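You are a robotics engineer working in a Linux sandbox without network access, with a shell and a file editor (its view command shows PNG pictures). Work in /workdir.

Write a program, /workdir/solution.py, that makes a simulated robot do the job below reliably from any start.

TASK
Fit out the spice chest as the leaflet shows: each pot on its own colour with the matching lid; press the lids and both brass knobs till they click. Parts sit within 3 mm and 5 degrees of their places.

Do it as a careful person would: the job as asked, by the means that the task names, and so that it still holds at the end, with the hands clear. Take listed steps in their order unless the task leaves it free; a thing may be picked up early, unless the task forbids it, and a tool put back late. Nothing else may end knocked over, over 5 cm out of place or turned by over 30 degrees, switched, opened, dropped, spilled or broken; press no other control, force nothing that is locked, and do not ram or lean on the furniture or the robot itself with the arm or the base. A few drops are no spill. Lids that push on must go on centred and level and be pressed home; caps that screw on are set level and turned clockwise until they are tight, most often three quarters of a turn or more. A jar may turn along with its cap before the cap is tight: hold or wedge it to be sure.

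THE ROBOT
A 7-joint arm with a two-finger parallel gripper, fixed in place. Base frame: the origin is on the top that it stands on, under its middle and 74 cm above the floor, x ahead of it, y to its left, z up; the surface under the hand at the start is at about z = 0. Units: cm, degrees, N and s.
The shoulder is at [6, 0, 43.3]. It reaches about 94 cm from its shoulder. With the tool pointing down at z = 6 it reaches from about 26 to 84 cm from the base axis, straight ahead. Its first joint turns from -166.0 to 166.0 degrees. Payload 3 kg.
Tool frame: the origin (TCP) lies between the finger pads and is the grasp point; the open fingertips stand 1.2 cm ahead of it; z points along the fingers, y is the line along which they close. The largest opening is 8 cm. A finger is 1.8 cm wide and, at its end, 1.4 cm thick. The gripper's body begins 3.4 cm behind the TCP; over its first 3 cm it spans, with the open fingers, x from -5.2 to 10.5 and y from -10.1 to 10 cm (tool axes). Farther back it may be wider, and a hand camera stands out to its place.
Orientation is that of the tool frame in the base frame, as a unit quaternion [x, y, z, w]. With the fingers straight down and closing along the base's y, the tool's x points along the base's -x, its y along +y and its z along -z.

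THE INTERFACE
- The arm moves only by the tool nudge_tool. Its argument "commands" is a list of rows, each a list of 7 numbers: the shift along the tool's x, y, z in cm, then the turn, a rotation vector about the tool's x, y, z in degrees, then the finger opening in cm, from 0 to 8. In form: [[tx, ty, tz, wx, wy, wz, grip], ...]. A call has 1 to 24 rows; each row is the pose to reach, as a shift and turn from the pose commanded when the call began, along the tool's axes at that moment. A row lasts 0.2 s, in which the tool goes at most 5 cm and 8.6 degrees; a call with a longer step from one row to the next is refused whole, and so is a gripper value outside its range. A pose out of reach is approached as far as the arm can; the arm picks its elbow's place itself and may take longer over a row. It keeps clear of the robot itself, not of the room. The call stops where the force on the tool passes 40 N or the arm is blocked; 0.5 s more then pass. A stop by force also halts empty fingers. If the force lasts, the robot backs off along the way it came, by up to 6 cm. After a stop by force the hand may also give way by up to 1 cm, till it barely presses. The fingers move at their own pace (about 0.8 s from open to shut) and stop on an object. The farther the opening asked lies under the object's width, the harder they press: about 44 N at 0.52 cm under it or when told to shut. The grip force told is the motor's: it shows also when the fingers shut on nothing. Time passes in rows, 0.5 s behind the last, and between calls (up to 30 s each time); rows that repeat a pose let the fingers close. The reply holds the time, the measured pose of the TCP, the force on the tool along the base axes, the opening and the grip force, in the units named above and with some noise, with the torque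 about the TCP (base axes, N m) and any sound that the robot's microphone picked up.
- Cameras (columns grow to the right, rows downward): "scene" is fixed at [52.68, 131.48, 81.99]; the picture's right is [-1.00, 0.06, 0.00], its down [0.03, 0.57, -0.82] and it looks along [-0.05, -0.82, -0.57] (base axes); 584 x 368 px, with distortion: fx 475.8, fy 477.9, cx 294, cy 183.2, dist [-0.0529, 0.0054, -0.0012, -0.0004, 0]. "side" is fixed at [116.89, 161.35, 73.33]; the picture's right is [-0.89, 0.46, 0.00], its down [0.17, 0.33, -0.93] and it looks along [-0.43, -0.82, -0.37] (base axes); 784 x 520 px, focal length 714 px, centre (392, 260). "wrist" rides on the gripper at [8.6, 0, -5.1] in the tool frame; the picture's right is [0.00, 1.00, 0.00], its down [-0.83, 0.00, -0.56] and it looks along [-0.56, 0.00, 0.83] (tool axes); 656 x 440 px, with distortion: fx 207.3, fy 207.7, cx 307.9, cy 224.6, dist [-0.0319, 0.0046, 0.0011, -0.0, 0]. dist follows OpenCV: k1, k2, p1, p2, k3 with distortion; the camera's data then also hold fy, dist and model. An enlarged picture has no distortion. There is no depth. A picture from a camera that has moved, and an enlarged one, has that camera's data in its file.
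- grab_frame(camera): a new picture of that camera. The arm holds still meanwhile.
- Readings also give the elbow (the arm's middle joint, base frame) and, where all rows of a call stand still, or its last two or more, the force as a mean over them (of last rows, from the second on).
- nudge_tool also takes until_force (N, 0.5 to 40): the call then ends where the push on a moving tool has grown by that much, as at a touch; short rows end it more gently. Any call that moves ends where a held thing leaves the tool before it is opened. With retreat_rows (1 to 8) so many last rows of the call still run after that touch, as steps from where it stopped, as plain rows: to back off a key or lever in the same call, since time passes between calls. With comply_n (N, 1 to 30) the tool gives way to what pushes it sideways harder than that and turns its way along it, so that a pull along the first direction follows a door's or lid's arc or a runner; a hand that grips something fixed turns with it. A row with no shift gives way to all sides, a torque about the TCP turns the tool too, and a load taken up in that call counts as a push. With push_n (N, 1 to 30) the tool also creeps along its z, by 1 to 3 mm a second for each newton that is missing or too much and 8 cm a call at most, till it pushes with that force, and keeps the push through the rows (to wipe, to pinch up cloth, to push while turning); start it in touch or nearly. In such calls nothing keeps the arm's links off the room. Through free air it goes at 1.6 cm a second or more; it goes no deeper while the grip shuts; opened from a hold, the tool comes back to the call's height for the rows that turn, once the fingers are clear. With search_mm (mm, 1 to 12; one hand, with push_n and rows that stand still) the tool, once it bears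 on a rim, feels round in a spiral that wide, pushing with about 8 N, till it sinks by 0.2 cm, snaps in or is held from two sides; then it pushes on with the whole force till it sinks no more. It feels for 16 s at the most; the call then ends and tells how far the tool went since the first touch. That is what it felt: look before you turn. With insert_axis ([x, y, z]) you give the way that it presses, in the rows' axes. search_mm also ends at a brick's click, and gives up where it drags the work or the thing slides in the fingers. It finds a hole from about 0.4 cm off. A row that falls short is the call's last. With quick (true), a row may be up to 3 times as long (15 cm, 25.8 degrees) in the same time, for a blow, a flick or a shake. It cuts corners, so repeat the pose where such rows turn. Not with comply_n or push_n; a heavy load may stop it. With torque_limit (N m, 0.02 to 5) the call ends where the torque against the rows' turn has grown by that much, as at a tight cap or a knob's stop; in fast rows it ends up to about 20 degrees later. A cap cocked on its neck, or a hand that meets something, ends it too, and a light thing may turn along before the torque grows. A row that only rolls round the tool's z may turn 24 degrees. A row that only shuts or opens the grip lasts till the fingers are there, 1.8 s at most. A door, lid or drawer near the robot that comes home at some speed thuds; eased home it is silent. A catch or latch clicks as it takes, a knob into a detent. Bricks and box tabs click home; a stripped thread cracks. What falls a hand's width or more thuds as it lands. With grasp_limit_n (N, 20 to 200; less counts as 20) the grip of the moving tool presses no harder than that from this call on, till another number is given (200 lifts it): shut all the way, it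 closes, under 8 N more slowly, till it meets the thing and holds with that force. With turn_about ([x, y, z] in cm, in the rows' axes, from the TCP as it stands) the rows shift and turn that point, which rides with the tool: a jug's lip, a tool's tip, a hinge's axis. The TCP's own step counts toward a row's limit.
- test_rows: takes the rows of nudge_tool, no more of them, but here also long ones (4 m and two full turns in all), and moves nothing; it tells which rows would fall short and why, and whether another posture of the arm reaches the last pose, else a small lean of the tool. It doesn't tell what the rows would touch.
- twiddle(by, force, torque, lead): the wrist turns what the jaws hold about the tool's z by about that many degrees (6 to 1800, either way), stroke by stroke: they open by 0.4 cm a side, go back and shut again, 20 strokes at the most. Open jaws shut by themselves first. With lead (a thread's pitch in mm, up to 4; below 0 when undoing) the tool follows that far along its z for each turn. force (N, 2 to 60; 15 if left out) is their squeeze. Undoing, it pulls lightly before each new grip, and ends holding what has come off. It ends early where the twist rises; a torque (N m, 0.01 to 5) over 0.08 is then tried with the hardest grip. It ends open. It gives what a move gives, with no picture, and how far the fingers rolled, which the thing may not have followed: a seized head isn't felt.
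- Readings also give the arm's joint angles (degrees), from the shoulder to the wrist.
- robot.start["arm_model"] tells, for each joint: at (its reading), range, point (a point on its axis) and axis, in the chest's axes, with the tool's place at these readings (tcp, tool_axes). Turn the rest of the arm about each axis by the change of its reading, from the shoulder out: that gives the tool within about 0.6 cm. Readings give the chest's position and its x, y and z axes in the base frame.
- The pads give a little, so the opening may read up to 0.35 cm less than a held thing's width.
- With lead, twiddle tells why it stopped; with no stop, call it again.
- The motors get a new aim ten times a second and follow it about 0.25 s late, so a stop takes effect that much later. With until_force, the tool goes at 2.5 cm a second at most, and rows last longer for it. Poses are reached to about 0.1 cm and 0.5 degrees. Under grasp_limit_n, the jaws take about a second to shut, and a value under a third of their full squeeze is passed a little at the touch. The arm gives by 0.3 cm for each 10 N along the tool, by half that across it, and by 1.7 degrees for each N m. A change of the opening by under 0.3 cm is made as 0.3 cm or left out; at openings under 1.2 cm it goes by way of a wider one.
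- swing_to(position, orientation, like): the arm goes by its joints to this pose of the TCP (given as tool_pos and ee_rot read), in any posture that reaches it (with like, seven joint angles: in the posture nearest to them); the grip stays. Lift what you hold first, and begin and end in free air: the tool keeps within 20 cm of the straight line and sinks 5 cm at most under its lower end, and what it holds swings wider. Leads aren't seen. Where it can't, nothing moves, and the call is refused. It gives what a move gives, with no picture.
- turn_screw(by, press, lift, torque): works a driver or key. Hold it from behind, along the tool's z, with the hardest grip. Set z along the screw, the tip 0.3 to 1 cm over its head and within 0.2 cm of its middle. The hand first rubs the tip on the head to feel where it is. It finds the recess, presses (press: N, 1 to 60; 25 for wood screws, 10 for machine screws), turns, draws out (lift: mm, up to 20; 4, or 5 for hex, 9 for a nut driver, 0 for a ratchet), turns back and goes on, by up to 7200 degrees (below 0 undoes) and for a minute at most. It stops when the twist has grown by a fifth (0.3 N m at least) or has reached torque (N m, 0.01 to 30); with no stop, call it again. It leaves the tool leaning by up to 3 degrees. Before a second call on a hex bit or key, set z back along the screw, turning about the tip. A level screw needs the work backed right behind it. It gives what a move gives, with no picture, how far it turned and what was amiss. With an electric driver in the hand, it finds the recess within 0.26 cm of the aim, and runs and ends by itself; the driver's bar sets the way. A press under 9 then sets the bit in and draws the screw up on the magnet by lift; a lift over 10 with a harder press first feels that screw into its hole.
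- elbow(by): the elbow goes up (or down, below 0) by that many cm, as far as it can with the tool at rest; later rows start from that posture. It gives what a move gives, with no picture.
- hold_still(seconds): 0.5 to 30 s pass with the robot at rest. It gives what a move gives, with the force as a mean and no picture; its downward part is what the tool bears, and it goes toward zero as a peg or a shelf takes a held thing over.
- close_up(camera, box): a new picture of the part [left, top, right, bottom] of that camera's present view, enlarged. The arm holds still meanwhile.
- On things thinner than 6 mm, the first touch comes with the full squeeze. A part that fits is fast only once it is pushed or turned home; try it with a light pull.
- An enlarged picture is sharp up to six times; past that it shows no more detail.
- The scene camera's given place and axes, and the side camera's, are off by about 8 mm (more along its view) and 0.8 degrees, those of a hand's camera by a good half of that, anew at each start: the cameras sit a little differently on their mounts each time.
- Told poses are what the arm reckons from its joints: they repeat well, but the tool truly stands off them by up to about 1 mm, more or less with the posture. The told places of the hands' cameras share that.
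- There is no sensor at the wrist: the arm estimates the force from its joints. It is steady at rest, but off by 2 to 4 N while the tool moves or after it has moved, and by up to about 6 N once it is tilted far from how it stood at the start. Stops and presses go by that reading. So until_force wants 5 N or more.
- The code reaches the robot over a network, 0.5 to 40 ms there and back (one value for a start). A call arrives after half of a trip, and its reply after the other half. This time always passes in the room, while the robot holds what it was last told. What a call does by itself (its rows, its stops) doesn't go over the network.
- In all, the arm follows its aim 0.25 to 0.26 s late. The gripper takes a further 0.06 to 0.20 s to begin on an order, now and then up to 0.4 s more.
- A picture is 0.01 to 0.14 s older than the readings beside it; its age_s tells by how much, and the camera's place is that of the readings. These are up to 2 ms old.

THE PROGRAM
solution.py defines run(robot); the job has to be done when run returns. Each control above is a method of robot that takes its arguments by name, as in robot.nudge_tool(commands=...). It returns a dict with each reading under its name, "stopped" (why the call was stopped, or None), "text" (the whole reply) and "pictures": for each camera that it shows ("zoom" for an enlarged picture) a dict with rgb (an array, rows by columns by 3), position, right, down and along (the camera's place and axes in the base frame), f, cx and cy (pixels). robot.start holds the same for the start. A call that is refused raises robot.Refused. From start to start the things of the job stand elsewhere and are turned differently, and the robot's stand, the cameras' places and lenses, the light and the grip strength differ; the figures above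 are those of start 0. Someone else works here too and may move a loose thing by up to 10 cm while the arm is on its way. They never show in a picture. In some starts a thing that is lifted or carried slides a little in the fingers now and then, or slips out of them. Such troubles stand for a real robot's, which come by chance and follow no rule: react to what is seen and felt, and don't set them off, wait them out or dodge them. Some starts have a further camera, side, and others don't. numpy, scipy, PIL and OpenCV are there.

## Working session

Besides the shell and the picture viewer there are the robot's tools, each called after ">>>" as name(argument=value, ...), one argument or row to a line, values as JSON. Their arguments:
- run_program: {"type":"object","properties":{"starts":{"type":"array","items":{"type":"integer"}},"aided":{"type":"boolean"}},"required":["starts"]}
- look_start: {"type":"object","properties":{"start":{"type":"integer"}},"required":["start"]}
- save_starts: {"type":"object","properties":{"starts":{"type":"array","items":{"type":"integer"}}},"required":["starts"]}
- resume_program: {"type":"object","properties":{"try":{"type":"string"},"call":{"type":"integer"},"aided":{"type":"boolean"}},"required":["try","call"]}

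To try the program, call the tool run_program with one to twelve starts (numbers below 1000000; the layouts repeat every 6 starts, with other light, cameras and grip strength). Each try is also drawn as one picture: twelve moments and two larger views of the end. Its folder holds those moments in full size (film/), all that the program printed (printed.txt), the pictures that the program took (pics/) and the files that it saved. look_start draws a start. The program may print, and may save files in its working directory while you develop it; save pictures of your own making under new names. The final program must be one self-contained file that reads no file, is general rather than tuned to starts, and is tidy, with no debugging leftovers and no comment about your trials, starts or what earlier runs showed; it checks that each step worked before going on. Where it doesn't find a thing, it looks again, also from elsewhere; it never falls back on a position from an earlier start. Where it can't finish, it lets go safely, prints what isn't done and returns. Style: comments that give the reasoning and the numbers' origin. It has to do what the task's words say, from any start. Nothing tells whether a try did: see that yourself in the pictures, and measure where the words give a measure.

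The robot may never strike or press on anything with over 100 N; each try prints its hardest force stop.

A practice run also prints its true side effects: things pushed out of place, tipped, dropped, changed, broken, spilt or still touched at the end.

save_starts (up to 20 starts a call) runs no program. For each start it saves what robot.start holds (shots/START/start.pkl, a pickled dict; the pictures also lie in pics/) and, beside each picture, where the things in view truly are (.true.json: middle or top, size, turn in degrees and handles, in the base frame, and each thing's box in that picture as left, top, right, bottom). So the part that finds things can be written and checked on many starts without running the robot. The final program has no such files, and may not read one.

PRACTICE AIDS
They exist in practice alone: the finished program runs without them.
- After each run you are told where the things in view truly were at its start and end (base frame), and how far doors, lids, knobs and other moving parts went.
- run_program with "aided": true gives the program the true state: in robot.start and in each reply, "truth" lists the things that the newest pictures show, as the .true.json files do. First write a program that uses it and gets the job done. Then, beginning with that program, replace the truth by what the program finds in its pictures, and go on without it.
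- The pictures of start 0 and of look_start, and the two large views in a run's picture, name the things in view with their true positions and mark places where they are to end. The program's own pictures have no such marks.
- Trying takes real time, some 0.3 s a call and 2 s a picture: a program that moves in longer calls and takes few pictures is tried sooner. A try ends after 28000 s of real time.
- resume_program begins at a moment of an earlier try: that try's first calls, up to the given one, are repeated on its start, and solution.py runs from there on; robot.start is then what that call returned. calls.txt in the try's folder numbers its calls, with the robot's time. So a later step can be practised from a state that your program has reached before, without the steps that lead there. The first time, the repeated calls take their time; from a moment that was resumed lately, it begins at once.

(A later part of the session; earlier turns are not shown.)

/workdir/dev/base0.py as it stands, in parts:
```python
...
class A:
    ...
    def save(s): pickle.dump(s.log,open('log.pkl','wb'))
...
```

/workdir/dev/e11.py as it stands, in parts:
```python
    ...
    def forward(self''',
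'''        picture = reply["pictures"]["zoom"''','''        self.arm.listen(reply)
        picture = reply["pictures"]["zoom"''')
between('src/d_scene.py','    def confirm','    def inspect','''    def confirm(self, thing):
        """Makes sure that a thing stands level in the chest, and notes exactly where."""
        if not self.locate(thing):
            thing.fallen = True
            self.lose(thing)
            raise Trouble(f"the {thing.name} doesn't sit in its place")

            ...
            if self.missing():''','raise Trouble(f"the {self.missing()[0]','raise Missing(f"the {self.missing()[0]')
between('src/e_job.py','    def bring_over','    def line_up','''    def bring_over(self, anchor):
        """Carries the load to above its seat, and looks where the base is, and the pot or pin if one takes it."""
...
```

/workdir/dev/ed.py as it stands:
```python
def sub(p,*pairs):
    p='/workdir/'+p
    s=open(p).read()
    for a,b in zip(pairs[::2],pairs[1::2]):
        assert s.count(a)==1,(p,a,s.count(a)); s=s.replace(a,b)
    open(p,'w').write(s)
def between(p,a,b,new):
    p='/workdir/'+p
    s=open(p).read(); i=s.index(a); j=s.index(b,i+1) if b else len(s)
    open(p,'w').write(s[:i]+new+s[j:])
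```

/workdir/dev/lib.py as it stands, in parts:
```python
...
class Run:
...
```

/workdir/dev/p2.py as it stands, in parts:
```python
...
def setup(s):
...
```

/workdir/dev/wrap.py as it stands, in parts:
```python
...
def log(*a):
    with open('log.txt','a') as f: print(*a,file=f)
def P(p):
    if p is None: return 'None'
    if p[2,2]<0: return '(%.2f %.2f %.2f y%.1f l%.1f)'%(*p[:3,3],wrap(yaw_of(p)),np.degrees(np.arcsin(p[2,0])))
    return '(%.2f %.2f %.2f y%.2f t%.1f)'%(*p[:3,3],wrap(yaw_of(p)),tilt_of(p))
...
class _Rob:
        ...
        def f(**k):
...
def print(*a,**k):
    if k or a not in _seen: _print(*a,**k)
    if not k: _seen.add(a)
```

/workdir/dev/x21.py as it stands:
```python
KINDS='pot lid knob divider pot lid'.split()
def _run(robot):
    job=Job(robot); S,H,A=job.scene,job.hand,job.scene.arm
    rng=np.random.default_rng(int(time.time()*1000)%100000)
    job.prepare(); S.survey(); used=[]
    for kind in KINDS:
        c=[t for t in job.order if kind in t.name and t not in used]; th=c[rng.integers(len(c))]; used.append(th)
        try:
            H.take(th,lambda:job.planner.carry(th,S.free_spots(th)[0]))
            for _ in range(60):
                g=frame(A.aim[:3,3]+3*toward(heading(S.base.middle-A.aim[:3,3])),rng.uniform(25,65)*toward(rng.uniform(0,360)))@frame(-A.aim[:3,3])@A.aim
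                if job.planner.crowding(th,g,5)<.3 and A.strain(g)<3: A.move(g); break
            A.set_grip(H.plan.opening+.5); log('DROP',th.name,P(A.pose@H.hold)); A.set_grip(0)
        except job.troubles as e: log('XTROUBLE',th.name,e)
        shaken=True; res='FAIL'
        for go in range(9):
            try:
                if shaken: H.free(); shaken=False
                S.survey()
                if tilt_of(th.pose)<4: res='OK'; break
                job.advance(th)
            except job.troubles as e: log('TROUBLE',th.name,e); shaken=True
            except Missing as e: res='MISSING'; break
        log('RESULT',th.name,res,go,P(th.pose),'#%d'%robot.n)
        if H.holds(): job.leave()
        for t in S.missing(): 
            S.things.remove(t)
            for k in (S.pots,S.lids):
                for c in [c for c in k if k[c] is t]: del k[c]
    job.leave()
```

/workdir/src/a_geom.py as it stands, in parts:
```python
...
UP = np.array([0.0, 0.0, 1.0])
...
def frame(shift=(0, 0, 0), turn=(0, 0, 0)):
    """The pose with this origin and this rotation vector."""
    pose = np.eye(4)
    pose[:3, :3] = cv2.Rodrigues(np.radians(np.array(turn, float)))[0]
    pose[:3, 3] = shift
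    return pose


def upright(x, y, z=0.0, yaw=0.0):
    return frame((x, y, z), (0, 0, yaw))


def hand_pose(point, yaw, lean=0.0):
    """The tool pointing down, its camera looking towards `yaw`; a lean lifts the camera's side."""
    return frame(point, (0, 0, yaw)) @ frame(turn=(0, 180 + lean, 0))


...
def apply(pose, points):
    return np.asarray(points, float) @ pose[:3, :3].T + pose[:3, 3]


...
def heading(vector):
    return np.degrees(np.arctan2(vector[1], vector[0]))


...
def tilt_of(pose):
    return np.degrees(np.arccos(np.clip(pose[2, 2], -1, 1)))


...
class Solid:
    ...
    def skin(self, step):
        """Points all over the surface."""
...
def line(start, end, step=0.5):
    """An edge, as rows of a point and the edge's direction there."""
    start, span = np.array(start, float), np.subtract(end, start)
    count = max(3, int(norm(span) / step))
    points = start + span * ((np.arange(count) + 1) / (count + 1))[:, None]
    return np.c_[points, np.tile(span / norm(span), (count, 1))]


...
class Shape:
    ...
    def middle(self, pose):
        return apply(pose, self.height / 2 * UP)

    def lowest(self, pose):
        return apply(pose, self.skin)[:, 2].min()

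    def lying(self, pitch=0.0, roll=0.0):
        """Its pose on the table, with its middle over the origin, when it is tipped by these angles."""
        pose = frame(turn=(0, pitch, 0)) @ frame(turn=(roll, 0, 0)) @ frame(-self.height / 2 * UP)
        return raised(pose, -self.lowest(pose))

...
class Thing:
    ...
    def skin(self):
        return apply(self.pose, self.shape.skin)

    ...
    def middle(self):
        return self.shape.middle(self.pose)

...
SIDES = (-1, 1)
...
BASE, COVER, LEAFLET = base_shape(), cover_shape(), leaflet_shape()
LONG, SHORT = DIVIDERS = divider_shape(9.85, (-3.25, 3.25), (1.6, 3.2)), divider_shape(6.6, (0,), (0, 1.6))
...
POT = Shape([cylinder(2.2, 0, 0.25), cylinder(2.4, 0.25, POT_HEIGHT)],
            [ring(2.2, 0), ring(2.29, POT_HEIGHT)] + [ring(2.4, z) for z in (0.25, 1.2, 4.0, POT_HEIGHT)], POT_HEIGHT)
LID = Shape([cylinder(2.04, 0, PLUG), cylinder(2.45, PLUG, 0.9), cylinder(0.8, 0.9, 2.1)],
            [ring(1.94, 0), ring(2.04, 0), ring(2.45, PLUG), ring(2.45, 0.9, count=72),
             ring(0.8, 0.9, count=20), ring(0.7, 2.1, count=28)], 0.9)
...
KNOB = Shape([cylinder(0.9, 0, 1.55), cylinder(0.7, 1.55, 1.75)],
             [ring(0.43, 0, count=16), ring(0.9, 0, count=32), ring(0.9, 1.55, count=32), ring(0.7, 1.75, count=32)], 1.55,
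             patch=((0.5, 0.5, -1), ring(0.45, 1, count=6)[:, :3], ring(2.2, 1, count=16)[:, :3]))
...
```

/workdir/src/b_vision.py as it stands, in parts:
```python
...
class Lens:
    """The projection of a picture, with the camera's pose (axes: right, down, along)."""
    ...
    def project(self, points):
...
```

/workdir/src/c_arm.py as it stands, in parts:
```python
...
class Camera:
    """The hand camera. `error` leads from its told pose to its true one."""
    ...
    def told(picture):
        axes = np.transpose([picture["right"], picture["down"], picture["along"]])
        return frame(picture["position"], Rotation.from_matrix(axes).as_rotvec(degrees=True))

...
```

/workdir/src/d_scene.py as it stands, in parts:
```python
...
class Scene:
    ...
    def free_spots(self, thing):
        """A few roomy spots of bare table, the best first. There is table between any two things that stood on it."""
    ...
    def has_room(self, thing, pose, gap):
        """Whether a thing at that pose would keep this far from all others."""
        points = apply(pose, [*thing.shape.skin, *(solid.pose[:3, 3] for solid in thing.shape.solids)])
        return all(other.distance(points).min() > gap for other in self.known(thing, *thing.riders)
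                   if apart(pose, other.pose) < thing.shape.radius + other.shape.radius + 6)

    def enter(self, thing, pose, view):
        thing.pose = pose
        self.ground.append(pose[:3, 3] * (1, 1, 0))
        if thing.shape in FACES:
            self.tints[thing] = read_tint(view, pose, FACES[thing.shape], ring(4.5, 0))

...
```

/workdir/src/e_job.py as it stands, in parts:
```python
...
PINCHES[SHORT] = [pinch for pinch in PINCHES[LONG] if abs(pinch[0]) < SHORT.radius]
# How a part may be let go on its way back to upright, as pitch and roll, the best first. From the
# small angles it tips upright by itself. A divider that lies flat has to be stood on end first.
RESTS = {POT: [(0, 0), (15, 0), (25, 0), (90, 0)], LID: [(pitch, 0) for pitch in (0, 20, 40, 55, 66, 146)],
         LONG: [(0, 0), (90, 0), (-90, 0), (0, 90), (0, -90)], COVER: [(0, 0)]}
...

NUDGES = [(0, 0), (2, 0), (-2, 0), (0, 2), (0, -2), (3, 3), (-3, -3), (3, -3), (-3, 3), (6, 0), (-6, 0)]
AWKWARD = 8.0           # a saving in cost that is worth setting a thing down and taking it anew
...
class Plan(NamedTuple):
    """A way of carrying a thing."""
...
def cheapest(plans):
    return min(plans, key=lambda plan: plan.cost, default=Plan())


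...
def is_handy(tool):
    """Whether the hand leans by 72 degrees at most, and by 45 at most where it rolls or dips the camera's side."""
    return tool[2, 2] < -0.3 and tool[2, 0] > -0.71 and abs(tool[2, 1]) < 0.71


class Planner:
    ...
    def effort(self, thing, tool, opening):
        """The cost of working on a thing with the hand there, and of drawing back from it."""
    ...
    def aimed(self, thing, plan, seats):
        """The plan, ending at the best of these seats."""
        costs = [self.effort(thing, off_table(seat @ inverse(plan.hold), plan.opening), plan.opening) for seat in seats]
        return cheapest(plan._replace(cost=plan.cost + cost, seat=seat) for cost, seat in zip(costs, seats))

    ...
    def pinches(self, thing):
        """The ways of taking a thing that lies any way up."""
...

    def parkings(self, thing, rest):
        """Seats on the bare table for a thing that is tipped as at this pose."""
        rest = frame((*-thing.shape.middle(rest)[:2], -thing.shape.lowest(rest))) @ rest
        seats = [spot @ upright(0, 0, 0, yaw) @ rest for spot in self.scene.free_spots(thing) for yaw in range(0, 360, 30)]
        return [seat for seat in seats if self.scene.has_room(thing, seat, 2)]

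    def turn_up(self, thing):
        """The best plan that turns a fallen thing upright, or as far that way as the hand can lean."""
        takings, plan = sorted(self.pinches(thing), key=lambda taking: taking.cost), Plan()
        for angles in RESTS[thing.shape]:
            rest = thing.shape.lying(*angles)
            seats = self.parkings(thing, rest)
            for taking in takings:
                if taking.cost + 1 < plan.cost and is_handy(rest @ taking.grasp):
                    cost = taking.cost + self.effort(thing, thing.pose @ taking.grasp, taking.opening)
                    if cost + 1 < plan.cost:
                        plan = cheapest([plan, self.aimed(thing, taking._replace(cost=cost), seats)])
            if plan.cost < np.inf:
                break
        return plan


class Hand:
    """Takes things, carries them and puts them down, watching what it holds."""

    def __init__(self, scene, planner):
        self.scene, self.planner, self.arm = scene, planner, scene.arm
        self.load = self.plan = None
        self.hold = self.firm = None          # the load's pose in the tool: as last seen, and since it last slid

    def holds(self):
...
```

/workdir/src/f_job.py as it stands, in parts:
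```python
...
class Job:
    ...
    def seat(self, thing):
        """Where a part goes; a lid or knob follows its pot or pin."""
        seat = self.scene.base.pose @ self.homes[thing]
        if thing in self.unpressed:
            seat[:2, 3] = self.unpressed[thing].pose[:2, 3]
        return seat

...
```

```bash
cd /workdir/dev && python3 - <<'E'
from ed import *
sub('src/e_job.py','(25, 0), (90, 0)], LID: [(pitch, 0) for pitch in (0, 20, 40, 55, 66, 146)],','(25, 0), (90, 0), (115, 0)], LID: [(pitch, 0) for pitch in (0, 20, 40, 55, 66, 146)],')
E
python3 - <<'E'
from p2 import *
job,S=setup(4); pl=job.planner; th=S.knobs[0]
print([P(s) for s in S.free_spots(th)])
for yaw in (0,90,180):
  th.pose=upright(56,-8,0,yaw)@KNOB.lying(90,0)
  for t in pl.pinches(th):
    for a in (15,25):
      rest=KNOB.lying(a,0)
      if is_handy(rest@t.grasp) and abs((th.pose@t.grasp)[2,1])<.1: print(yaw,a,P(th.pose@t.grasp),P(rest@t.grasp),'%.1f %.1f'%(pl.effort(th,th.pose@t.grasp,t.opening),pl.aimed(th,t,pl.parkings(th,rest)).cost))
E
```

```text
['(41.35 32.40 0.00 y0.00 t0.0)', '(27.10 20.45 0.00 y0.00 t0.0)', '(47.95 5.35 0.00 y0.00 t0.0)', '(52.70 -1.40 0.00 y0.00 t0.0)', '(39.00 22.45 0.00 y0.00 t0.0)']
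0 25 (56.45 -8.00 1.62 y0.0 l24.0) (-0.51 0.00 1.88 y0.0 l-41.0) inf inf
0 15 (56.48 -8.00 1.65 y0.0 l30.0) (-0.65 0.00 1.73 y0.0 l-45.0) inf inf
0 25 (56.48 -8.00 1.65 y0.0 l30.0) (-0.52 0.00 1.92 y0.0 l-35.0) inf 14.3
0 15 (56.50 -8.00 1.66 y0.0 l36.0) (-0.65 0.00 1.76 y0.0 l-39.0) inf inf
0 25 (56.50 -8.00 1.66 y0.0 l36.0) (-0.52 0.00 1.95 y0.0 l-29.0) inf 14.1
0 15 (56.53 -8.00 1.65 y0.0 l42.0) (-0.64 0.00 1.78 y0.0 l-33.0) inf 14.2
0 25 (56.53 -8.00 1.65 y0.0 l42.0) (-0.50 0.00 1.97 y0.0 l-23.0) inf 3.1
0 15 (56.55 -8.00 1.63 y0.0 l48.0) (-0.61 0.00 1.80 y0.0 l-27.0) inf 14.7
0 25 (56.55 -8.00 1.63 y0.0 l48.0) (-0.47 0.00 1.98 y0.0 l-17.0) inf 1.5
0 15 (56.57 -8.00 1.59 y0.0 l54.0) (-0.57 0.00 1.81 y0.0 l-21.0) inf 2.4
0 25 (56.57 -8.00 1.59 y0.0 l54.0) (-0.43 0.00 1.98 y0.0 l-11.0) inf 2.1
0 15 (56.58 -8.00 1.54 y0.0 l60.0) (-0.51 0.00 1.81 y0.0 l-15.0) inf 1.5
0 25 (56.58 -8.00 1.54 y0.0 l60.0) (-0.37 0.00 1.97 y0.0 l-5.0) inf 1.4
0 15 (56.60 -8.00 1.47 y0.0 l66.0) (-0.44 0.00 1.80 y0.0 l-9.0) inf 2.5
0 25 (56.60 -8.00 1.47 y0.0 l66.0) (-0.31 0.00 1.96 y0.0 l1.0) inf 0.8
0 15 (56.61 -8.00 1.39 y0.0 l72.0) (-0.36 0.00 1.79 y0.0 l-3.0) inf 1.1
0 25 (56.61 -8.00 1.39 y0.0 l72.0) (-0.23 0.00 1.93 y0.0 l7.0) inf 1.5
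0 15 (56.53 -8.00 1.65 y-180.0 l-42.0) (-0.64 0.00 1.78 y-180.0 l33.0) inf 1.5
0 25 (56.53 -8.00 1.65 y-180.0 l-42.0) (-0.50 0.00 1.97 y-180.0 l23.0) inf 1.1
0 15 (56.50 -8.00 1.66 y-180.0 l-36.0) (-0.65 0.00 1.76 y-180.0 l39.0) inf 2.7
0 25 (56.50 -8.00 1.66 y-180.0 l-36.0) (-0.52 0.00 1.95 y-180.0 l29.0) inf 1.1
0 15 (56.48 -8.00 1.65 y-180.0 l-30.0) (-0.65 0.00 1.73 y-180.0 l45.0) inf 2.9
0 25 (56.48 -8.00 1.65 y-180.0 l-30.0) (-0.52 0.00 1.92 y-180.0 l35.0) inf 1.4
0 15 (56.45 -8.00 1.62 y-180.0 l-24.0) (-0.63 0.00 1.70 y-180.0 l51.0) inf 4.4
0 25 (56.45 -8.00 1.62 y-180.0 l-24.0) (-0.51 0.00 1.88 y-180.0 l41.0) inf 2.6
0 15 (56.42 -8.00 1.58 y-180.0 l-18.0) (-0.59 0.00 1.66 y-180.0 l57.0) inf inf
0 25 (56.42 -8.00 1.58 y-180.0 l-18.0) (-0.48 0.00 1.84 y-180.0 l47.0) inf 2.6
0 15 (56.39 -8.00 1.52 y-180.0 l-12.0) (-0.54 0.00 1.61 y-180.0 l63.0) inf inf
0 25 (56.39 -8.00 1.52 y-180.0 l-12.0) (-0.44 0.00 1.79 y-180.0 l53.0) inf 6.3
0 15 (56.36 -8.00 1.45 y-180.0 l-6.0) (-0.48 0.00 1.56 y-180.0 l69.0) inf inf
0 25 (56.36 -8.00 1.45 y-180.0 l-6.0) (-0.39 0.00 1.73 y-180.0 l59.0) inf inf
0 25 (56.33 -8.00 1.36 y-180.0 l-0.0) (-0.32 0.00 1.66 y-180.0 l65.0) inf inf
0 25 (56.29 -8.00 1.45 y-180.0 l6.0) (-0.41 0.00 1.67 y-180.0 l71.0) inf inf
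90 25 (56.00 -7.55 1.62 y90.0 l24.0) (-0.51 0.00 1.88 y0.0 l-41.0) 9.0 inf
90 15 (56.00 -7.53 1.65 y90.0 l30.0) (-0.65 0.00 1.73 y0.0 l-45.0) inf inf
90 25 (56.00 -7.53 1.65 y90.0 l30.0) (-0.52 0.00 1.92 y0.0 l-35.0) inf 14.3
90 15 (56.00 -7.50 1.66 y90.0 l36.0) (-0.65 0.00 1.76 y0.0 l-39.0) inf inf
90 25 (56.00 -7.50 1.66 y90.0 l36.0) (-0.52 0.00 1.95 y0.0 l-29.0) inf 14.1
90 15 (56.00 -7.47 1.65 y90.0 l42.0) (-0.64 0.00 1.78 y0.0 l-33.0) inf 14.2
90 25 (56.00 -7.47 1.65 y90.0 l42.0) (-0.50 0.00 1.97 y0.0 l-23.0) inf 3.1
90 15 (56.00 -7.45 1.63 y90.0 l48.0) (-0.61 0.00 1.80 y0.0 l-27.0) inf 14.7
90 25 (56.00 -7.45 1.63 y90.0 l48.0) (-0.47 0.00 1.98 y0.0 l-17.0) inf 1.5
90 15 (56.00 -7.43 1.59 y90.0 l54.0) (-0.57 0.00 1.81 y0.0 l-21.0) inf 2.4
90 25 (56.00 -7.43 1.59 y90.0 l54.0) (-0.43 0.00 1.98 y0.0 l-11.0) inf 2.1
90 15 (56.00 -7.42 1.54 y90.0 l60.0) (-0.51 0.00 1.81 y0.0 l-15.0) inf 1.5
90 25 (56.00 -7.42 1.54 y90.0 l60.0) (-0.37 0.00 1.97 y0.0 l-5.0) inf 1.4
90 15 (56.00 -7.40 1.47 y90.0 l66.0) (-0.44 0.00 1.80 y0.0 l-9.0) inf 2.5
90 25 (56.00 -7.40 1.47 y90.0 l66.0) (-0.31 0.00 1.96 y0.0 l1.0) inf 0.8
90 15 (56.00 -7.39 1.39 y90.0 l72.0) (-0.36 0.00 1.79 y0.0 l-3.0) inf 1.1
90 25 (56.00 -7.39 1.39 y90.0 l72.0) (-0.23 0.00 1.93 y0.0 l7.0) inf 1.5
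90 15 (56.00 -7.47 1.65 y-90.0 l-42.0) (-0.64 0.00 1.78 y-180.0 l33.0) inf 1.5
90 25 (56.00 -7.47 1.65 y-90.0 l-42.0) (-0.50 0.00 1.97 y-180.0 l23.0) inf 1.1
90 15 (56.00 -7.50 1.66 y-90.0 l-36.0) (-0.65 0.00 1.76 y-180.0 l39.0) inf 2.7
90 25 (56.00 -7.50 1.66 y-90.0 l-36.0) (-0.52 0.00 1.95 y-180.0 l29.0) inf 1.1
90 15 (56.00 -7.52 1.65 y-90.0 l-30.0) (-0.65 0.00 1.73 y-180.0 l45.0) inf 2.9
90 25 (56.00 -7.52 1.65 y-90.0 l-30.0) (-0.52 0.00 1.92 y-180.0 l35.0) inf 1.4
90 15 (56.00 -7.55 1.62 y-90.0 l-24.0) (-0.63 0.00 1.70 y-180.0 l51.0) inf 4.4
90 25 (56.00 -7.55 1.62 y-90.0 l-24.0) (-0.51 0.00 1.88 y-180.0 l41.0) inf 2.6
90 15 (56.00 -7.58 1.58 y-90.0 l-18.0) (-0.59 0.00 1.66 y-180.0 l57.0) inf inf
90 25 (56.00 -7.58 1.58 y-90.0 l-18.0) (-0.48 0.00 1.84 y-180.0 l47.0) inf 2.6
90 15 (56.00 -7.61 1.52 y-90.0 l-12.0) (-0.54 0.00 1.61 y-180.0 l63.0) inf inf
90 25 (56.00 -7.61 1.52 y-90.0 l-12.0) (-0.44 0.00 1.79 y-180.0 l53.0) inf 6.3
90 15 (56.00 -7.64 1.45 y-90.0 l-6.0) (-0.48 0.00 1.56 y-180.0 l69.0) inf inf
90 25 (56.00 -7.64 1.45 y-90.0 l-6.0) (-0.39 0.00 1.73 y-180.0 l59.0) inf inf
90 25 (56.00 -7.67 1.36 y-90.0 l-0.0) (-0.32 0.00 1.66 y-180.0 l65.0) 3.7 inf
90 25 (56.00 -7.71 1.45 y-90.0 l6.0) (-0.41 0.00 1.67 y-180.0 l71.0) 3.4 inf
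180 25 (55.55 -8.00 1.62 y-180.0 l24.0) (-0.51 0.00 1.88 y0.0 l-41.0) inf inf
180 15 (55.52 -8.00 1.65 y-180.0 l30.0) (-0.65 0.00 1.73 y0.0 l-45.0) inf inf
180 25 (55.52 -8.00 1.65 y-180.0 l30.0) (-0.52 0.00 1.92 y0.0 l-35.0) inf 14.3
180 15 (55.50 -8.00 1.66 y-180.0 l36.0) (-0.65 0.00 1.76 y0.0 l-39.0) inf inf
180 25 (55.50 -8.00 1.66 y-180.0 l36.0) (-0.52 0.00 1.95 y0.0 l-29.0) inf 14.1
180 15 (55.47 -8.00 1.65 y-180.0 l42.0) (-0.64 0.00 1.78 y0.0 l-33.0) inf 14.2
180 25 (55.47 -8.00 1.65 y-180.0 l42.0) (-0.50 0.00 1.97 y0.0 l-23.0) inf 3.1
180 15 (55.45 -8.00 1.63 y-180.0 l48.0) (-0.61 0.00 1.80 y0.0 l-27.0) inf 14.7
180 25 (55.45 -8.00 1.63 y-180.0 l48.0) (-0.47 0.00 1.98 y0.0 l-17.0) inf 1.5
180 15 (55.43 -8.00 1.59 y-180.0 l54.0) (-0.57 0.00 1.81 y0.0 l-21.0) inf 2.4
180 25 (55.43 -8.00 1.59 y-180.0 l54.0) (-0.43 0.00 1.98 y0.0 l-11.0) inf 2.1
180 15 (55.42 -8.00 1.54 y-180.0 l60.0) (-0.51 0.00 1.81 y0.0 l-15.0) inf 1.5
180 25 (55.42 -8.00 1.54 y-180.0 l60.0) (-0.37 0.00 1.97 y0.0 l-5.0) inf 1.4
180 15 (55.40 -8.00 1.47 y-180.0 l66.0) (-0.44 0.00 1.80 y0.0 l-9.0) inf 2.5
180 25 (55.40 -8.00 1.47 y-180.0 l66.0) (-0.31 0.00 1.96 y0.0 l1.0) inf 0.8
180 15 (55.39 -8.00 1.39 y-180.0 l72.0) (-0.36 0.00 1.79 y0.0 l-3.0) inf 1.1
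180 25 (55.39 -8.00 1.39 y-180.0 l72.0) (-0.23 0.00 1.93 y0.0 l7.0) inf 1.5
180 15 (55.47 -8.00 1.65 y0.0 l-42.0) (-0.64 0.00 1.78 y-180.0 l33.0) inf 1.5
180 25 (55.47 -8.00 1.65 y0.0 l-42.0) (-0.50 0.00 1.97 y-180.0 l23.0) inf 1.1
180 15 (55.50 -8.00 1.66 y0.0 l-36.0) (-0.65 0.00 1.76 y-180.0 l39.0) inf 2.7
180 25 (55.50 -8.00 1.66 y0.0 l-36.0) (-0.52 0.00 1.95 y-180.0 l29.0) inf 1.1
180 15 (55.52 -8.00 1.65 y0.0 l-30.0) (-0.65 0.00 1.73 y-180.0 l45.0) inf 2.9
180 25 (55.52 -8.00 1.65 y0.0 l-30.0) (-0.52 0.00 1.92 y-180.0 l35.0) inf 1.4
180 15 (55.55 -8.00 1.62 y0.0 l-24.0) (-0.63 0.00 1.70 y-180.0 l51.0) inf 4.4
180 25 (55.55 -8.00 1.62 y0.0 l-24.0) (-0.51 0.00 1.88 y-180.0 l41.0) inf 2.6
180 15 (55.58 -8.00 1.58 y0.0 l-18.0) (-0.59 0.00 1.66 y-180.0 l57.0) inf inf
180 25 (55.58 -8.00 1.58 y0.0 l-18.0) (-0.48 0.00 1.84 y-180.0 l47.0) inf 2.6
180 15 (55.61 -8.00 1.52 y0.0 l-12.0) (-0.54 0.00 1.61 y-180.0 l63.0) inf inf
180 25 (55.61 -8.00 1.52 y0.0 l-12.0) (-0.44 0.00 1.79 y-180.0 l53.0) inf 6.3
180 15 (55.64 -8.00 1.45 y0.0 l-6.0) (-0.48 0.00 1.56 y-180.0 l69.0) inf inf
180 25 (55.64 -8.00 1.45 y0.0 l-6.0) (-0.39 0.00 1.73 y-180.0 l59.0) inf inf
180 25 (55.67 -8.00 1.36 y0.0 l-0.0) (-0.32 0.00 1.66 y-180.0 l65.0) inf inf
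180 25 (55.71 -8.00 1.45 y0.0 l6.0) (-0.41 0.00 1.67 y-180.0 l71.0) inf inf
```

```bash
cd /workdir/dev && python3 - <<'E'
from ed import *
between('src/e_job.py','# How a part may be let go','NUDGES =','''# How a part may be let go on its way back to upright: pitch, roll and a cost for what is then left to do.
# From the small angles it tips upright by itself. A divider that lies flat has to be stood on end first.
RESTS = {POT: [(0, 0, 0), (15, 0, 3), (25, 0, 8), (90, 0, 40), (115, 0, 45)],
         LID: [(0, 0, 0), (20, 0, 1), (40, 0, 2), (55, 0, 4), (66, 0, 10), (146, 0, 80)],
         LONG: [(0, 0, 0), (90, 0, 40), (-90, 0, 40), (0, 90, 80), (0, -90, 80)], COVER: [(0, 0, 0)]}
RESTS[SHORT], RESTS[KNOB] = RESTS[LONG], RESTS[POT]

''')
between('src/e_job.py','    def parkings','class Hand:','''    def parkings(self, thing, rest):
        """Seats on the bare table for a thing that is tipped as at this pose."""
        shape = thing.shape
        rest = frame((*-shape.middle(rest)[:2], -shape.lowest(rest))) @ rest
        seats = [spot @ upright(0, 0, 0, yaw) @ rest for spot in self.scene.free_spots(thing) for yaw in range(0, 360, 30)]
        seats = [seat for seat in seats if self.scene.has_room(thing, seat, 2)]
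        # What is left lying will be taken anew from the side of its top, so the hand needs room there.
        return [seat for seat in seats if tilt_of(rest) > 80
                and self.effort(thing, hand_pose(shape.middle(seat) + 1.5 * UP, heading(seat[:, 2]), 52), 6) < AWKWARD] or seats

    def turn_up(self, thing):
        """The best plan that turns a fallen thing upright, or as far that way as the hand can lean."""
        takings, plan = sorted(self.pinches(thing), key=lambda taking: taking.cost), Plan()
        for pitch, roll, left in RESTS[thing.shape]:
            rest = thing.shape.lying(pitch, roll)
            seats = self.parkings(thing, rest) if left < plan.cost else ()
            for taking in takings:
                cost = left + taking.cost
                if cost + 1 < plan.cost and is_handy(rest @ taking.grasp):
                    cost += self.effort(thing, thing.pose @ taking.grasp, taking.opening)
                    if cost + 1 < plan.cost:
                        plan = cheapest([plan, self.aimed(thing, taking._replace(cost=cost), seats)])
        return plan


''')
sub('src/d_scene.py','''        self.ground.append(pose[:3, 3] * (1, 1, 0))''','''        self.ground += [apply(pose, (side * thing.shape.skin[:, 0].max(), 0, 0)) * (1, 1, 0) for side in SIDES]''')
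E
cd ..; cat > /tmp/p.py <<'E'
import re
s=open('/workdir/dev/x21.py').read()
s=s.replace("'pot lid knob divider pot lid'","'divider divider pot lid knob pot lid'").replace("rng.uniform(25,65)*","rng.uniform(*((0,35) if kind=='divider' else (50,85)))*").replace("A.aim[:3,3]+3*toward","A.aim[:3,3]+(0 if kind=='divider' else 4)*UP+(0 if kind=='divider' else 4)*toward").replace('range(60)','range(200)').replace("log('RESULT'","log('RESULT'").replace("e); shaken=True","e); shaken=True")
open('/workdir/dev/x21.py','w').write(s)
E
python3 /tmp/p.py; ./build.sh dev/x21.py
```

```text
1817 solution.py
```

>>> run_program(
  starts=[2,7,3],
  aided=true,
)

```text
start 2: the program ran to its end; ended at 1549 s after 773 calls; force stops 0; side effects: none; picture: runs/022_start2/film.png
truly, at the start (base frame, cm): teak chest base middle [49.7, 20.6, 3.0], turned -141.0 degrees; long divider middle [42.4, -12.4, 2.1], turned -148.0 degrees; short divider middle [38.2, -5.6, 2.1], turned -148.0 degrees; short divider middle [40.3, -9.0, 2.1], turned -148.0 degrees; brown spice pot middle [79.6, 41.7, 2.5], turned -165.0 degrees; red spice pot middle [76.7, 25.5, 2.5], turned -120.0 degrees; yellow spice pot middle [60.1, 39.8, 2.5], turned -133.0 degrees; green spice pot middle [64.1, 33.3, 2.5], turned -148.0 degrees; black spice pot middle [53.0, 47.9, 2.5], turned -105.0 degrees; chest cover middle [64.9, 7.9, 3.9], turned -137.0 degrees; white spice pot middle [61.2, 54.8, 2.5], turned -130.0 degrees; red pot lid middle [19.4, 0.3, 1.1], turned -148.0 degrees; brown pot lid middle [31.9, 26.0, 1.1], turned -164.0 degrees; white pot lid middle [33.4, -0.2, 1.1], turned -124.0 degrees; green pot lid middle [20.1, 11.2, 1.1], turned -170.0 degrees; black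 pot lid middle [36.9, 6.3, 1.1], turned -131.0 degrees
truly, at the end (base frame, cm): teak chest base middle [49.7, 20.6, 3.0], turned -141.0 degrees; long divider middle [39.5, 29.8, 9.8], turned -141.0 degrees; short divider middle [38.2, -5.6, 2.1], turned -148.0 degrees; short divider middle [39.5, -9.4, 2.1], turned -148.0 degrees; brown spice pot middle [78.8, 40.5, 2.5], turned -165.0 degrees; red spice pot middle [78.3, 25.6, 2.5], turned -124.0 degrees; yellow spice pot middle [60.1, 39.8, 2.5], turned -133.0 degrees; green spice pot middle [83.4, 13.3, 2.4], turned 135.0 degrees; black spice pot middle [53.0, 47.9, 2.5], turned -105.0 degrees; chest cover middle [64.9, 7.9, 3.9], turned -137.0 degrees; white spice pot middle [61.2, 54.8, 2.5], turned -130.0 degrees; red pot lid middle [28.7, 3.8, 1.1], turned -141.0 degrees; brown pot lid middle [31.9, 26.0, 1.1], turned -164.0 degrees; white pot lid middle [33.4, -0.2, 1.1], turned -124.0 degrees; green pot lid middle [20.1, 11.2, 1.1], turned -170.0 degrees; black pot lid middle [17.6, -8.5, 1.1], turned 120.0 degrees
solution.py:1739: RuntimeWarning: invalid value encountered in arcsin
  if p[2,2]<0: return '(%.2f %.2f %.2f y%.1f l%.1f)'%(*p[:3,3],wrap(yaw_of(p)),np.degrees(np.arcsin(p[2,0])))

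start 7: the program ran to its end; ended at 1390 s after 885 calls; force stops 2, the hardest at 125 N; side effects: sc pot yellow on the floor; picture: runs/022_start7/film.png
truly, at the start (base frame, cm): teak chest base middle [40.4, -20.5, 3.0], turned -179.0 degrees; long divider middle [21.1, -41.3, 2.1], turned -178.0 degrees; short divider middle [20.7, -33.3, 2.1], turned -178.0 degrees; short divider middle [20.9, -37.3, 2.1], turned -178.0 degrees; brown spice pot middle [78.9, -31.6, 2.5], turned -164.0 degrees; red spice pot middle [69.9, -31.3, 2.5], turned -166.0 degrees; yellow spice pot middle [56.0, -3.0, 2.5], turned -161.0 degrees; green spice pot middle [60.8, -16.1, 2.5], turned 178.0 degrees; black spice pot middle [68.7, -9.9, 2.5], turned -179.0 degrees; chest cover middle [50.7, -38.2, 3.9], turned 180.0 degrees; white spice pot middle [79.6, -15.2, 2.5], turned 153.0 degrees; red pot lid middle [17.1, -6.3, 1.1], turned -171.0 degrees; brown pot lid middle [28.5, -5.9, 1.1], turned 174.0 degrees; white pot lid middle [10.6, -27.4, 1.1], turned -167.0 degrees; green pot lid middle [17.7, -14.6, 1.1], turned -143.0 degrees; black pot lid middle [20.8, -23.9, 1.1], turned -174.0 degrees
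truly, at the end (base frame, cm): teak chest base middle [40.4, -20.3, 3.0], turned -180.0 degrees; long divider middle [21.1, -41.4, 2.1], turned -178.0 degrees; short divider middle [-1.4, -38.6, 1.6], turned -90.0 degrees; short divider middle [21.3, -39.4, 1.8], turned -178.0 degrees; brown spice pot middle [78.9, -31.6, 2.5], turned -164.0 degrees; red spice pot middle [4.7, -44.6, 2.5], turned -16.0 degrees; yellow spice pot middle [-40.4, 75.0, -71.6], turned -69.0 degrees; green spice pot middle [60.8, -16.1, 2.5], turned 178.0 degrees; black spice pot middle [68.7, -9.9, 2.5], turned -179.0 degrees; chest cover middle [50.7, -38.2, 3.9], turned 180.0 degrees; white spice pot middle [79.6, -15.2, 2.5], turned 153.0 degrees; red pot lid middle [17.1, -6.3, 1.1], turned -171.0 degrees; brown pot lid middle [55.8, -2.7, 1.1], turned -8.0 degrees; white pot lid middle [10.6, -27.4, 1.1], turned -167.0 degrees; green pot lid middle [17.7, -14.6, 1.1], turned -143.0 degrees; black pot lid middle [20.4, -22.7, 1.1], turned -165.0 degrees
solution.py:1739: RuntimeWarning: invalid value encountered in arcsin
  if p[2,2]<0: return '(%.2f %.2f %.2f y%.1f l%.1f)'%(*p[:3,3],wrap(yaw_of(p)),np.degrees(np.arcsin(p[2,0])))

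start 3: the program ran to its end; ended at 471 s after 325 calls; force stops 0; side effects: none; picture: runs/022_start3/film.png
truly, at the start (base frame, cm): teak chest base middle [48.1, 20.8, 3.0], turned -139.0 degrees; long divider middle [41.9, -13.7, 2.1], turned -136.0 degrees; short divider middle [36.3, -7.9, 2.1], turned -136.0 degrees; short divider middle [39.1, -10.8, 2.1], turned -136.0 degrees; brown spice pot middle [82.6, 31.8, 2.5], turned -140.0 degrees; red spice pot middle [70.9, 38.0, 2.5], turned -140.0 degrees; yellow spice pot middle [47.2, 38.0, 2.5], turned -134.0 degrees; green spice pot middle [61.4, 37.5, 2.5], turned -125.0 degrees; black spice pot middle [56.8, 49.2, 2.5], turned -113.0 degrees; chest cover middle [65.3, 7.7, 3.9], turned -133.0 degrees; white spice pot middle [72.2, 54.4, 2.5], turned -159.0 degrees; red pot lid middle [20.4, -1.9, 1.1], turned -111.0 degrees; brown pot lid middle [30.8, 11.2, 1.1], turned -125.0 degrees; white pot lid middle [33.6, 0.0, 1.1], turned -136.0 degrees; green pot lid middle [27.2, 21.6, 1.1], turned -156.0 degrees; black pot lid middle [38.7, 4.4, 1.1], turned -135.0 degrees
truly, at the end (base frame, cm): teak chest base middle [48.1, 20.8, 3.0], turned -139.0 degrees; long divider middle [41.8, -13.6, 2.1], turned -136.0 degrees; short divider middle [33.7, -5.9, 0.9], turned -130.0 degrees; short divider middle [38.6, -11.1, 2.1], turned -136.0 degrees; brown spice pot middle [82.6, 31.8, 2.5], turned -140.0 degrees; red spice pot middle [70.9, 38.0, 2.5], turned -140.0 degrees; yellow spice pot middle [47.2, 38.0, 2.5], turned -134.0 degrees; green spice pot middle [47.1, -0.3, 2.5], turned 67.0 degrees; black spice pot middle [48.9, -18.0, 2.5], turned -37.0 degrees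; chest cover middle [65.3, 7.7, 3.9], turned -133.0 degrees; white spice pot middle [72.2, 54.4, 2.5], turned -159.0 degrees; red pot lid middle [20.4, -1.9, 1.1], turned -111.0 degrees; brown pot lid middle [24.9, 4.2, 1.1], turned -30.0 degrees; white pot lid middle [33.5, 0.0, 1.1], turned -136.0 degrees; green pot lid middle [18.6, 20.6, 1.1], turned -150.0 degrees; black pot lid middle [38.7, 4.4, 1.1], turned -135.0 degrees
solution.py:1739: RuntimeWarning: invalid value encountered in arcsin
  if p[2,2]<0: return '(%.2f %.2f %.2f y%.1f l%.1f)'%(*p[:3,3],wrap(yaw_of(p)),np.degrees(np.arcsin(p[2,0])))
```

```bash
cd /workdir; sed -i 's/np.arcsin(p\[2,0\])/np.arcsin(np.clip(p[2,0],-1,1))/' dev/wrap.py; for s in 2 7 3; do echo == $s; ./lg $s | grep -E "^(RESULT|XTROUBLE|TROUBLE|Trace)|passed its|blocked" | uniq -c | ./sh 130; done
```

```text
== 2
 1 TROUBLE long divider things aren't as they were last seen
 1 RESULT long divider OK 2 (52.70 13.07 0.50 y39.04 t0.0) #482
 1 RESULT first short divider OK 0 (39.43 -9.42 0.50 y31.71 t0.0) #568
 9 TROUBLE green pot there is no room for the hand
 1 RESULT green pot FAIL 8 (81.64 11.47 2.40 y44.99 t90.0) #668
 1 RESULT red lid OK 0 (28.68 3.85 0.00 y0.01 t0.0) #692
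 9 TROUBLE first knob there is no room for the hand
 1 RESULT first knob FAIL 8 (34.08 -16.04 1.75 y-0.1 l0.0) #716
 1 RESULT brown pot OK 0 (78.87 40.61 0.00 y0.05 t0.0) #739
 1 RESULT black lid OK 0 (17.57 -8.56 -0.00 y0.01 t0.0) #772
== 7
 1 TROUBLE first short divider things aren't as they were last seen
 1 TROUBLE first short divider it slipped out of the fingers
 1 RESULT first short divider OK 7 (-1.37 -38.55 0.00 y89.88 t0.0) #215
 9 TROUBLE second short divider there is no room for the hand
 1 RESULT second short divider FAIL 8 (46.54 -33.46 3.77 y-124.3 l13.0) #301
 1 TROUBLE yellow pot things aren't as they were last seen
 1 RESULT yellow pot MISSING 1 None #708
 1 RESULT brown lid OK 2 (55.71 -2.70 -0.00 y-0.07 t0.0) #782
 9 TROUBLE first knob there is no room for the hand
 1 RESULT first knob FAIL 8 (17.07 -31.95 1.49 y-87.19 t86.7) #821
 1 #873 swing 0 (4.83 -45.26 13.95 y-90.1 l63.7) F [-0.2 -3.9 -2.7] op 4.68 21.1 [-89 52 -2 90 0 101 -2] the force on the tool pas
 1 TROUBLE red pot the arm was stopped on its way
 1 #875 swing 0 (4.95 -45.17 13.67 y-90.2 l63.5) F [0.8 -3.2 -1.3] op 4.68 21.3 [-89 52 -2 91 1 101 -2] the arm was blocked; the c
 1 TROUBLE red pot the arm was stopped on its way
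 1 #882 nudge 3 (4.83 -48.40 5.67 y-90.0 l63.1) F [1.4 -2.2 -2.8] op 6.09 0.0 row 3: the force on the tool passed its limi {'the w
 1 RESULT red pot OK 2 (4.60 -44.53 0.00 y89.99 t0.0) #883
 1 XTROUBLE white lid there is no clear way
 1 RESULT white lid OK 0 (10.45 -27.38 0.00 y-0.00 t0.0) #884
== 3
 9 TROUBLE second short divider there is no room for the hand
 1 RESULT second short divider FAIL 8 (34.84 -6.94 0.70 y49.91 t83.6) #78
 9 TROUBLE first short divider there is no room for the hand
 1 RESULT first short divider FAIL 8 (62.21 10.68 0.72 y-133.3 l-0.0) #159
 1 RESULT black pot OK 1 (48.79 -17.99 0.00 y0.18 t0.0) #211
 1 RESULT brown lid OK 0 (24.77 4.20 -0.00 y0.02 t0.0) #239
 1 RESULT second knob OK 0 (32.17 23.66 -0.00 y0.08 t0.0) #270
 1 TROUBLE green pot things aren't as they were last seen
 1 RESULT green pot OK 2 (47.01 -0.27 0.00 y-25.24 t0.0) #316
 1 XTROUBLE green lid things aren't as they were last seen
 1 RESULT green lid OK 0 (18.48 20.60 -0.00 y-0.00 t0.0) #324
```

```bash
cd /workdir; ./lg 7 | sed -n '/DROP red pot/,$p' | grep -E "PLAN|#8[6-9]|TROUBLE" | ./sh 200 | tail -22; ./lg 7 texts.txt | sed -n '/^#873/,/^#874/p' | tail -5 | cut -c1-400;  ./lg 7 texts.txt | sed -n '/^#882/,/^#883/p' | tail -4 | cut -c1-400
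```

```text
 #869 nudge 1 (70.97 -32.34 2.67 y148.2 l-12.0) F [0.0 -1.6 -0.7] op 4.68 21.0 
 #870 nudge 5 (70.94 -32.32 9.61 y148.2 l-12.0) F [1.1 -0.6 -2.2] op 4.68 20.4 
 #871 swing 0 (70.92 -32.41 33.97 y148.3 l-11.9) F [-0.5 -1.2 -4.2] op 4.68 20.6 [ -29 48 4 58 -2 86 -174] 
 #872 swing 0 (4.80 -44.66 33.95 y-90.1 l63.1) F [1.6 -3.4 -1.9] op 4.68 20.9 [-88 30 -3 95 0 118 -2] 
 #873 swing 0 (4.83 -45.26 13.95 y-90.1 l63.7) F [-0.2 -3.9 -2.7] op 4.68 21.1 [-89 52 -2 90 0 101 -2] the force on the tool passed its limit at 12 {'the forearm leant on something up to 21 N': ''}
TROUBLE red pot the arm was stopped on its way
 #874 nudge 7 (4.85 -45.28 21.05 y-90.0 l63.8) F [1.1 -3.4 -3.4] op 4.68 20.8 
 #875 swing 0 (4.95 -45.17 13.67 y-90.2 l63.5) F [0.8 -3.2 -1.3] op 4.68 21.3 [-89 52 -2 91 1 101 -2] the arm was blocked; the commanded pose is n {'the forearm leant on something up to 24 N': ''}
TROUBLE red pot the arm was stopped on its way
 #876 nudge 8 (4.92 -45.23 20.72 y-90.3 l63.5) F [0.3 -3.3 -3.2] op 4.68 20.6 
 #877 swing 0 (4.82 -44.67 10.75 y-89.9 l63.0) F [0.8 -4.3 -2.7] op 4.68 20.9 [-89 55 -2 91 0 98 -2] 
 #878 nudge 24 u9 (4.85 -44.67 6.01 y-89.9 l63.0) F [1.2 -3.2 -1.9] op 4.68 21.2 {'the forearm leant on something up to 8 N': ''}
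 #879 nudge 9 u9 (4.81 -44.66 4.26 y-89.9 l63.0) F [1.0 -5.1 -1.6] op 4.68 21.0 
 #880 nudge 10 u9 (4.85 -44.68 3.72 y-89.9 l63.2) F [1.4 -3.2 3.7] op 4.68 21.0 
 #881 nudge 1 (4.85 -44.66 3.72 y-90.0 l63.1) F [1.5 -3.9 -0.1] op 6.09 0.2 
 #882 nudge 3 (4.83 -48.40 5.67 y-90.0 l63.1) F [1.4 -2.2 -2.8] op 6.09 0.0 row 3: the force on the tool passed its limi {'the wrist leant on something up to 66 N': '' 'hardest press of base trunk or 
RESULT red pot OK 2 (4.60 -44.53 0.00 y89.99 t0.0) #883
PLAN white lid (10.45 -27.38 0.00 y-0.00 t0.0) 3.7 (44.47 -4.29 0.00 y105.00 t0.0) (44.55 -4.24 2.49 y30.0 l20.0) (10.48 -27.48 2.49 y-75.0 l20.0)
 #884 nudge 1 (4.83 -48.41 5.65 y-89.9 l63.0) F [1.3 -2.3 -2.7] op 2.97 0.1 {'the wrist leant on something up to 30 N': '' 'hardest press of base trunk or arm so far': '60 N'}
XTROUBLE white lid there is no clear way
RESULT white lid OK 0 (10.45 -27.38 0.00 y-0.00 t0.0) #884
 #885 nudge 6 (4.82 -48.40 21.95 y-90.0 l63.0) F [-1.1 -4.6 -1.7] op 2.97 0.1 {'the wrist leant on something up to 27 N': '' 'hardest press of base trunk or arm so far': '60 N'}
chest position: [-0.01, 0.0, 43.29]
chest axes: [[1.0, 0.0, 0.0], [0.0, 1.0, 0.0], [0.0, 0.0, 1.0]]
stops so far: 1, the hardest at 125 N
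stopped: the force on the tool passed its limit at 125 N (the readings are from after the stop); the commanded pose is now the measured one
#874 time_s: 1357.7
chest position: [-0.01, 0.0, 43.29]
chest axes: [[1.0, 0.0, 0.0], [0.0, 1.0, 0.0], [0.0, 0.0, 1.0]]
hardest press of base, trunk or arm so far: 60 N
stops so far: 3, the hardest at 125 N
```

View /workdir/runs/022_start7/film.png

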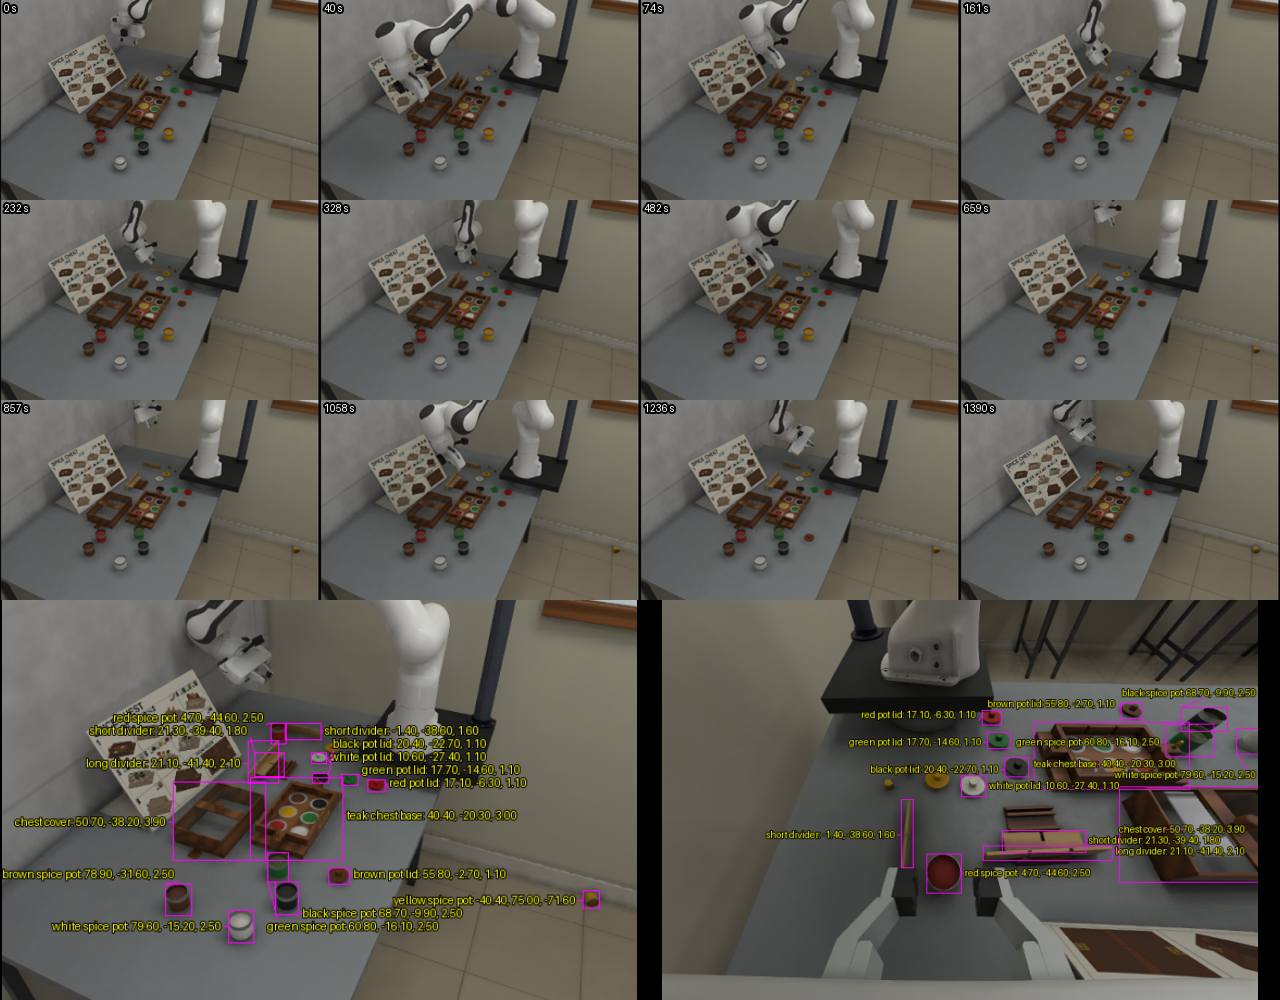

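```bash
cd /workdir/dev; python3 - <<'E'
from lib import *
ims=[]
for s,r in ((0,'020_start0'),(1,'021_start1'),(2,'022_start2'),(3,'022_start3'),(4,'021_start4'),(5,'021_start5')):
    st=pickle.load(open(f'../shots/{s}/start.pkl','rb')); p=st['pictures']['scene']; L=Lens(p,Camera.told(p)); im=np.clip(p['rgb']*(150/p['rgb'].mean()),0,255).astype(np.uint8).copy()
    lf=[f for f in Run(r).F if f[1]=='LEAFLET' and f[4][1]>.55][-1][4][0]; print(s,P(lf))
    for y,c in ((13,(255,0,0)),(18,(0,255,0)),(23,(0,0,255))):
        for u in L.project(apply(lf,line((-80,y,0),(80,y,0),5)[:,:3])): cv2.circle(im,tuple(int(a) for a in u),1,c,-1)
    ims.append(im)
save('a',ims,2)
E
```

```text
0 (68.96 -2.32 -0.00 y-134.57 t0.0)
1 (38.09 -50.15 -0.00 y171.21 t0.0)
2 (75.11 2.37 0.00 y-134.57 t0.0)
3 (73.10 1.37 0.00 y-134.24 t0.0)
4 (68.66 -0.71 -0.00 y-138.73 t0.0)
5 (51.38 -51.67 -0.00 y177.31 t0.0)
```

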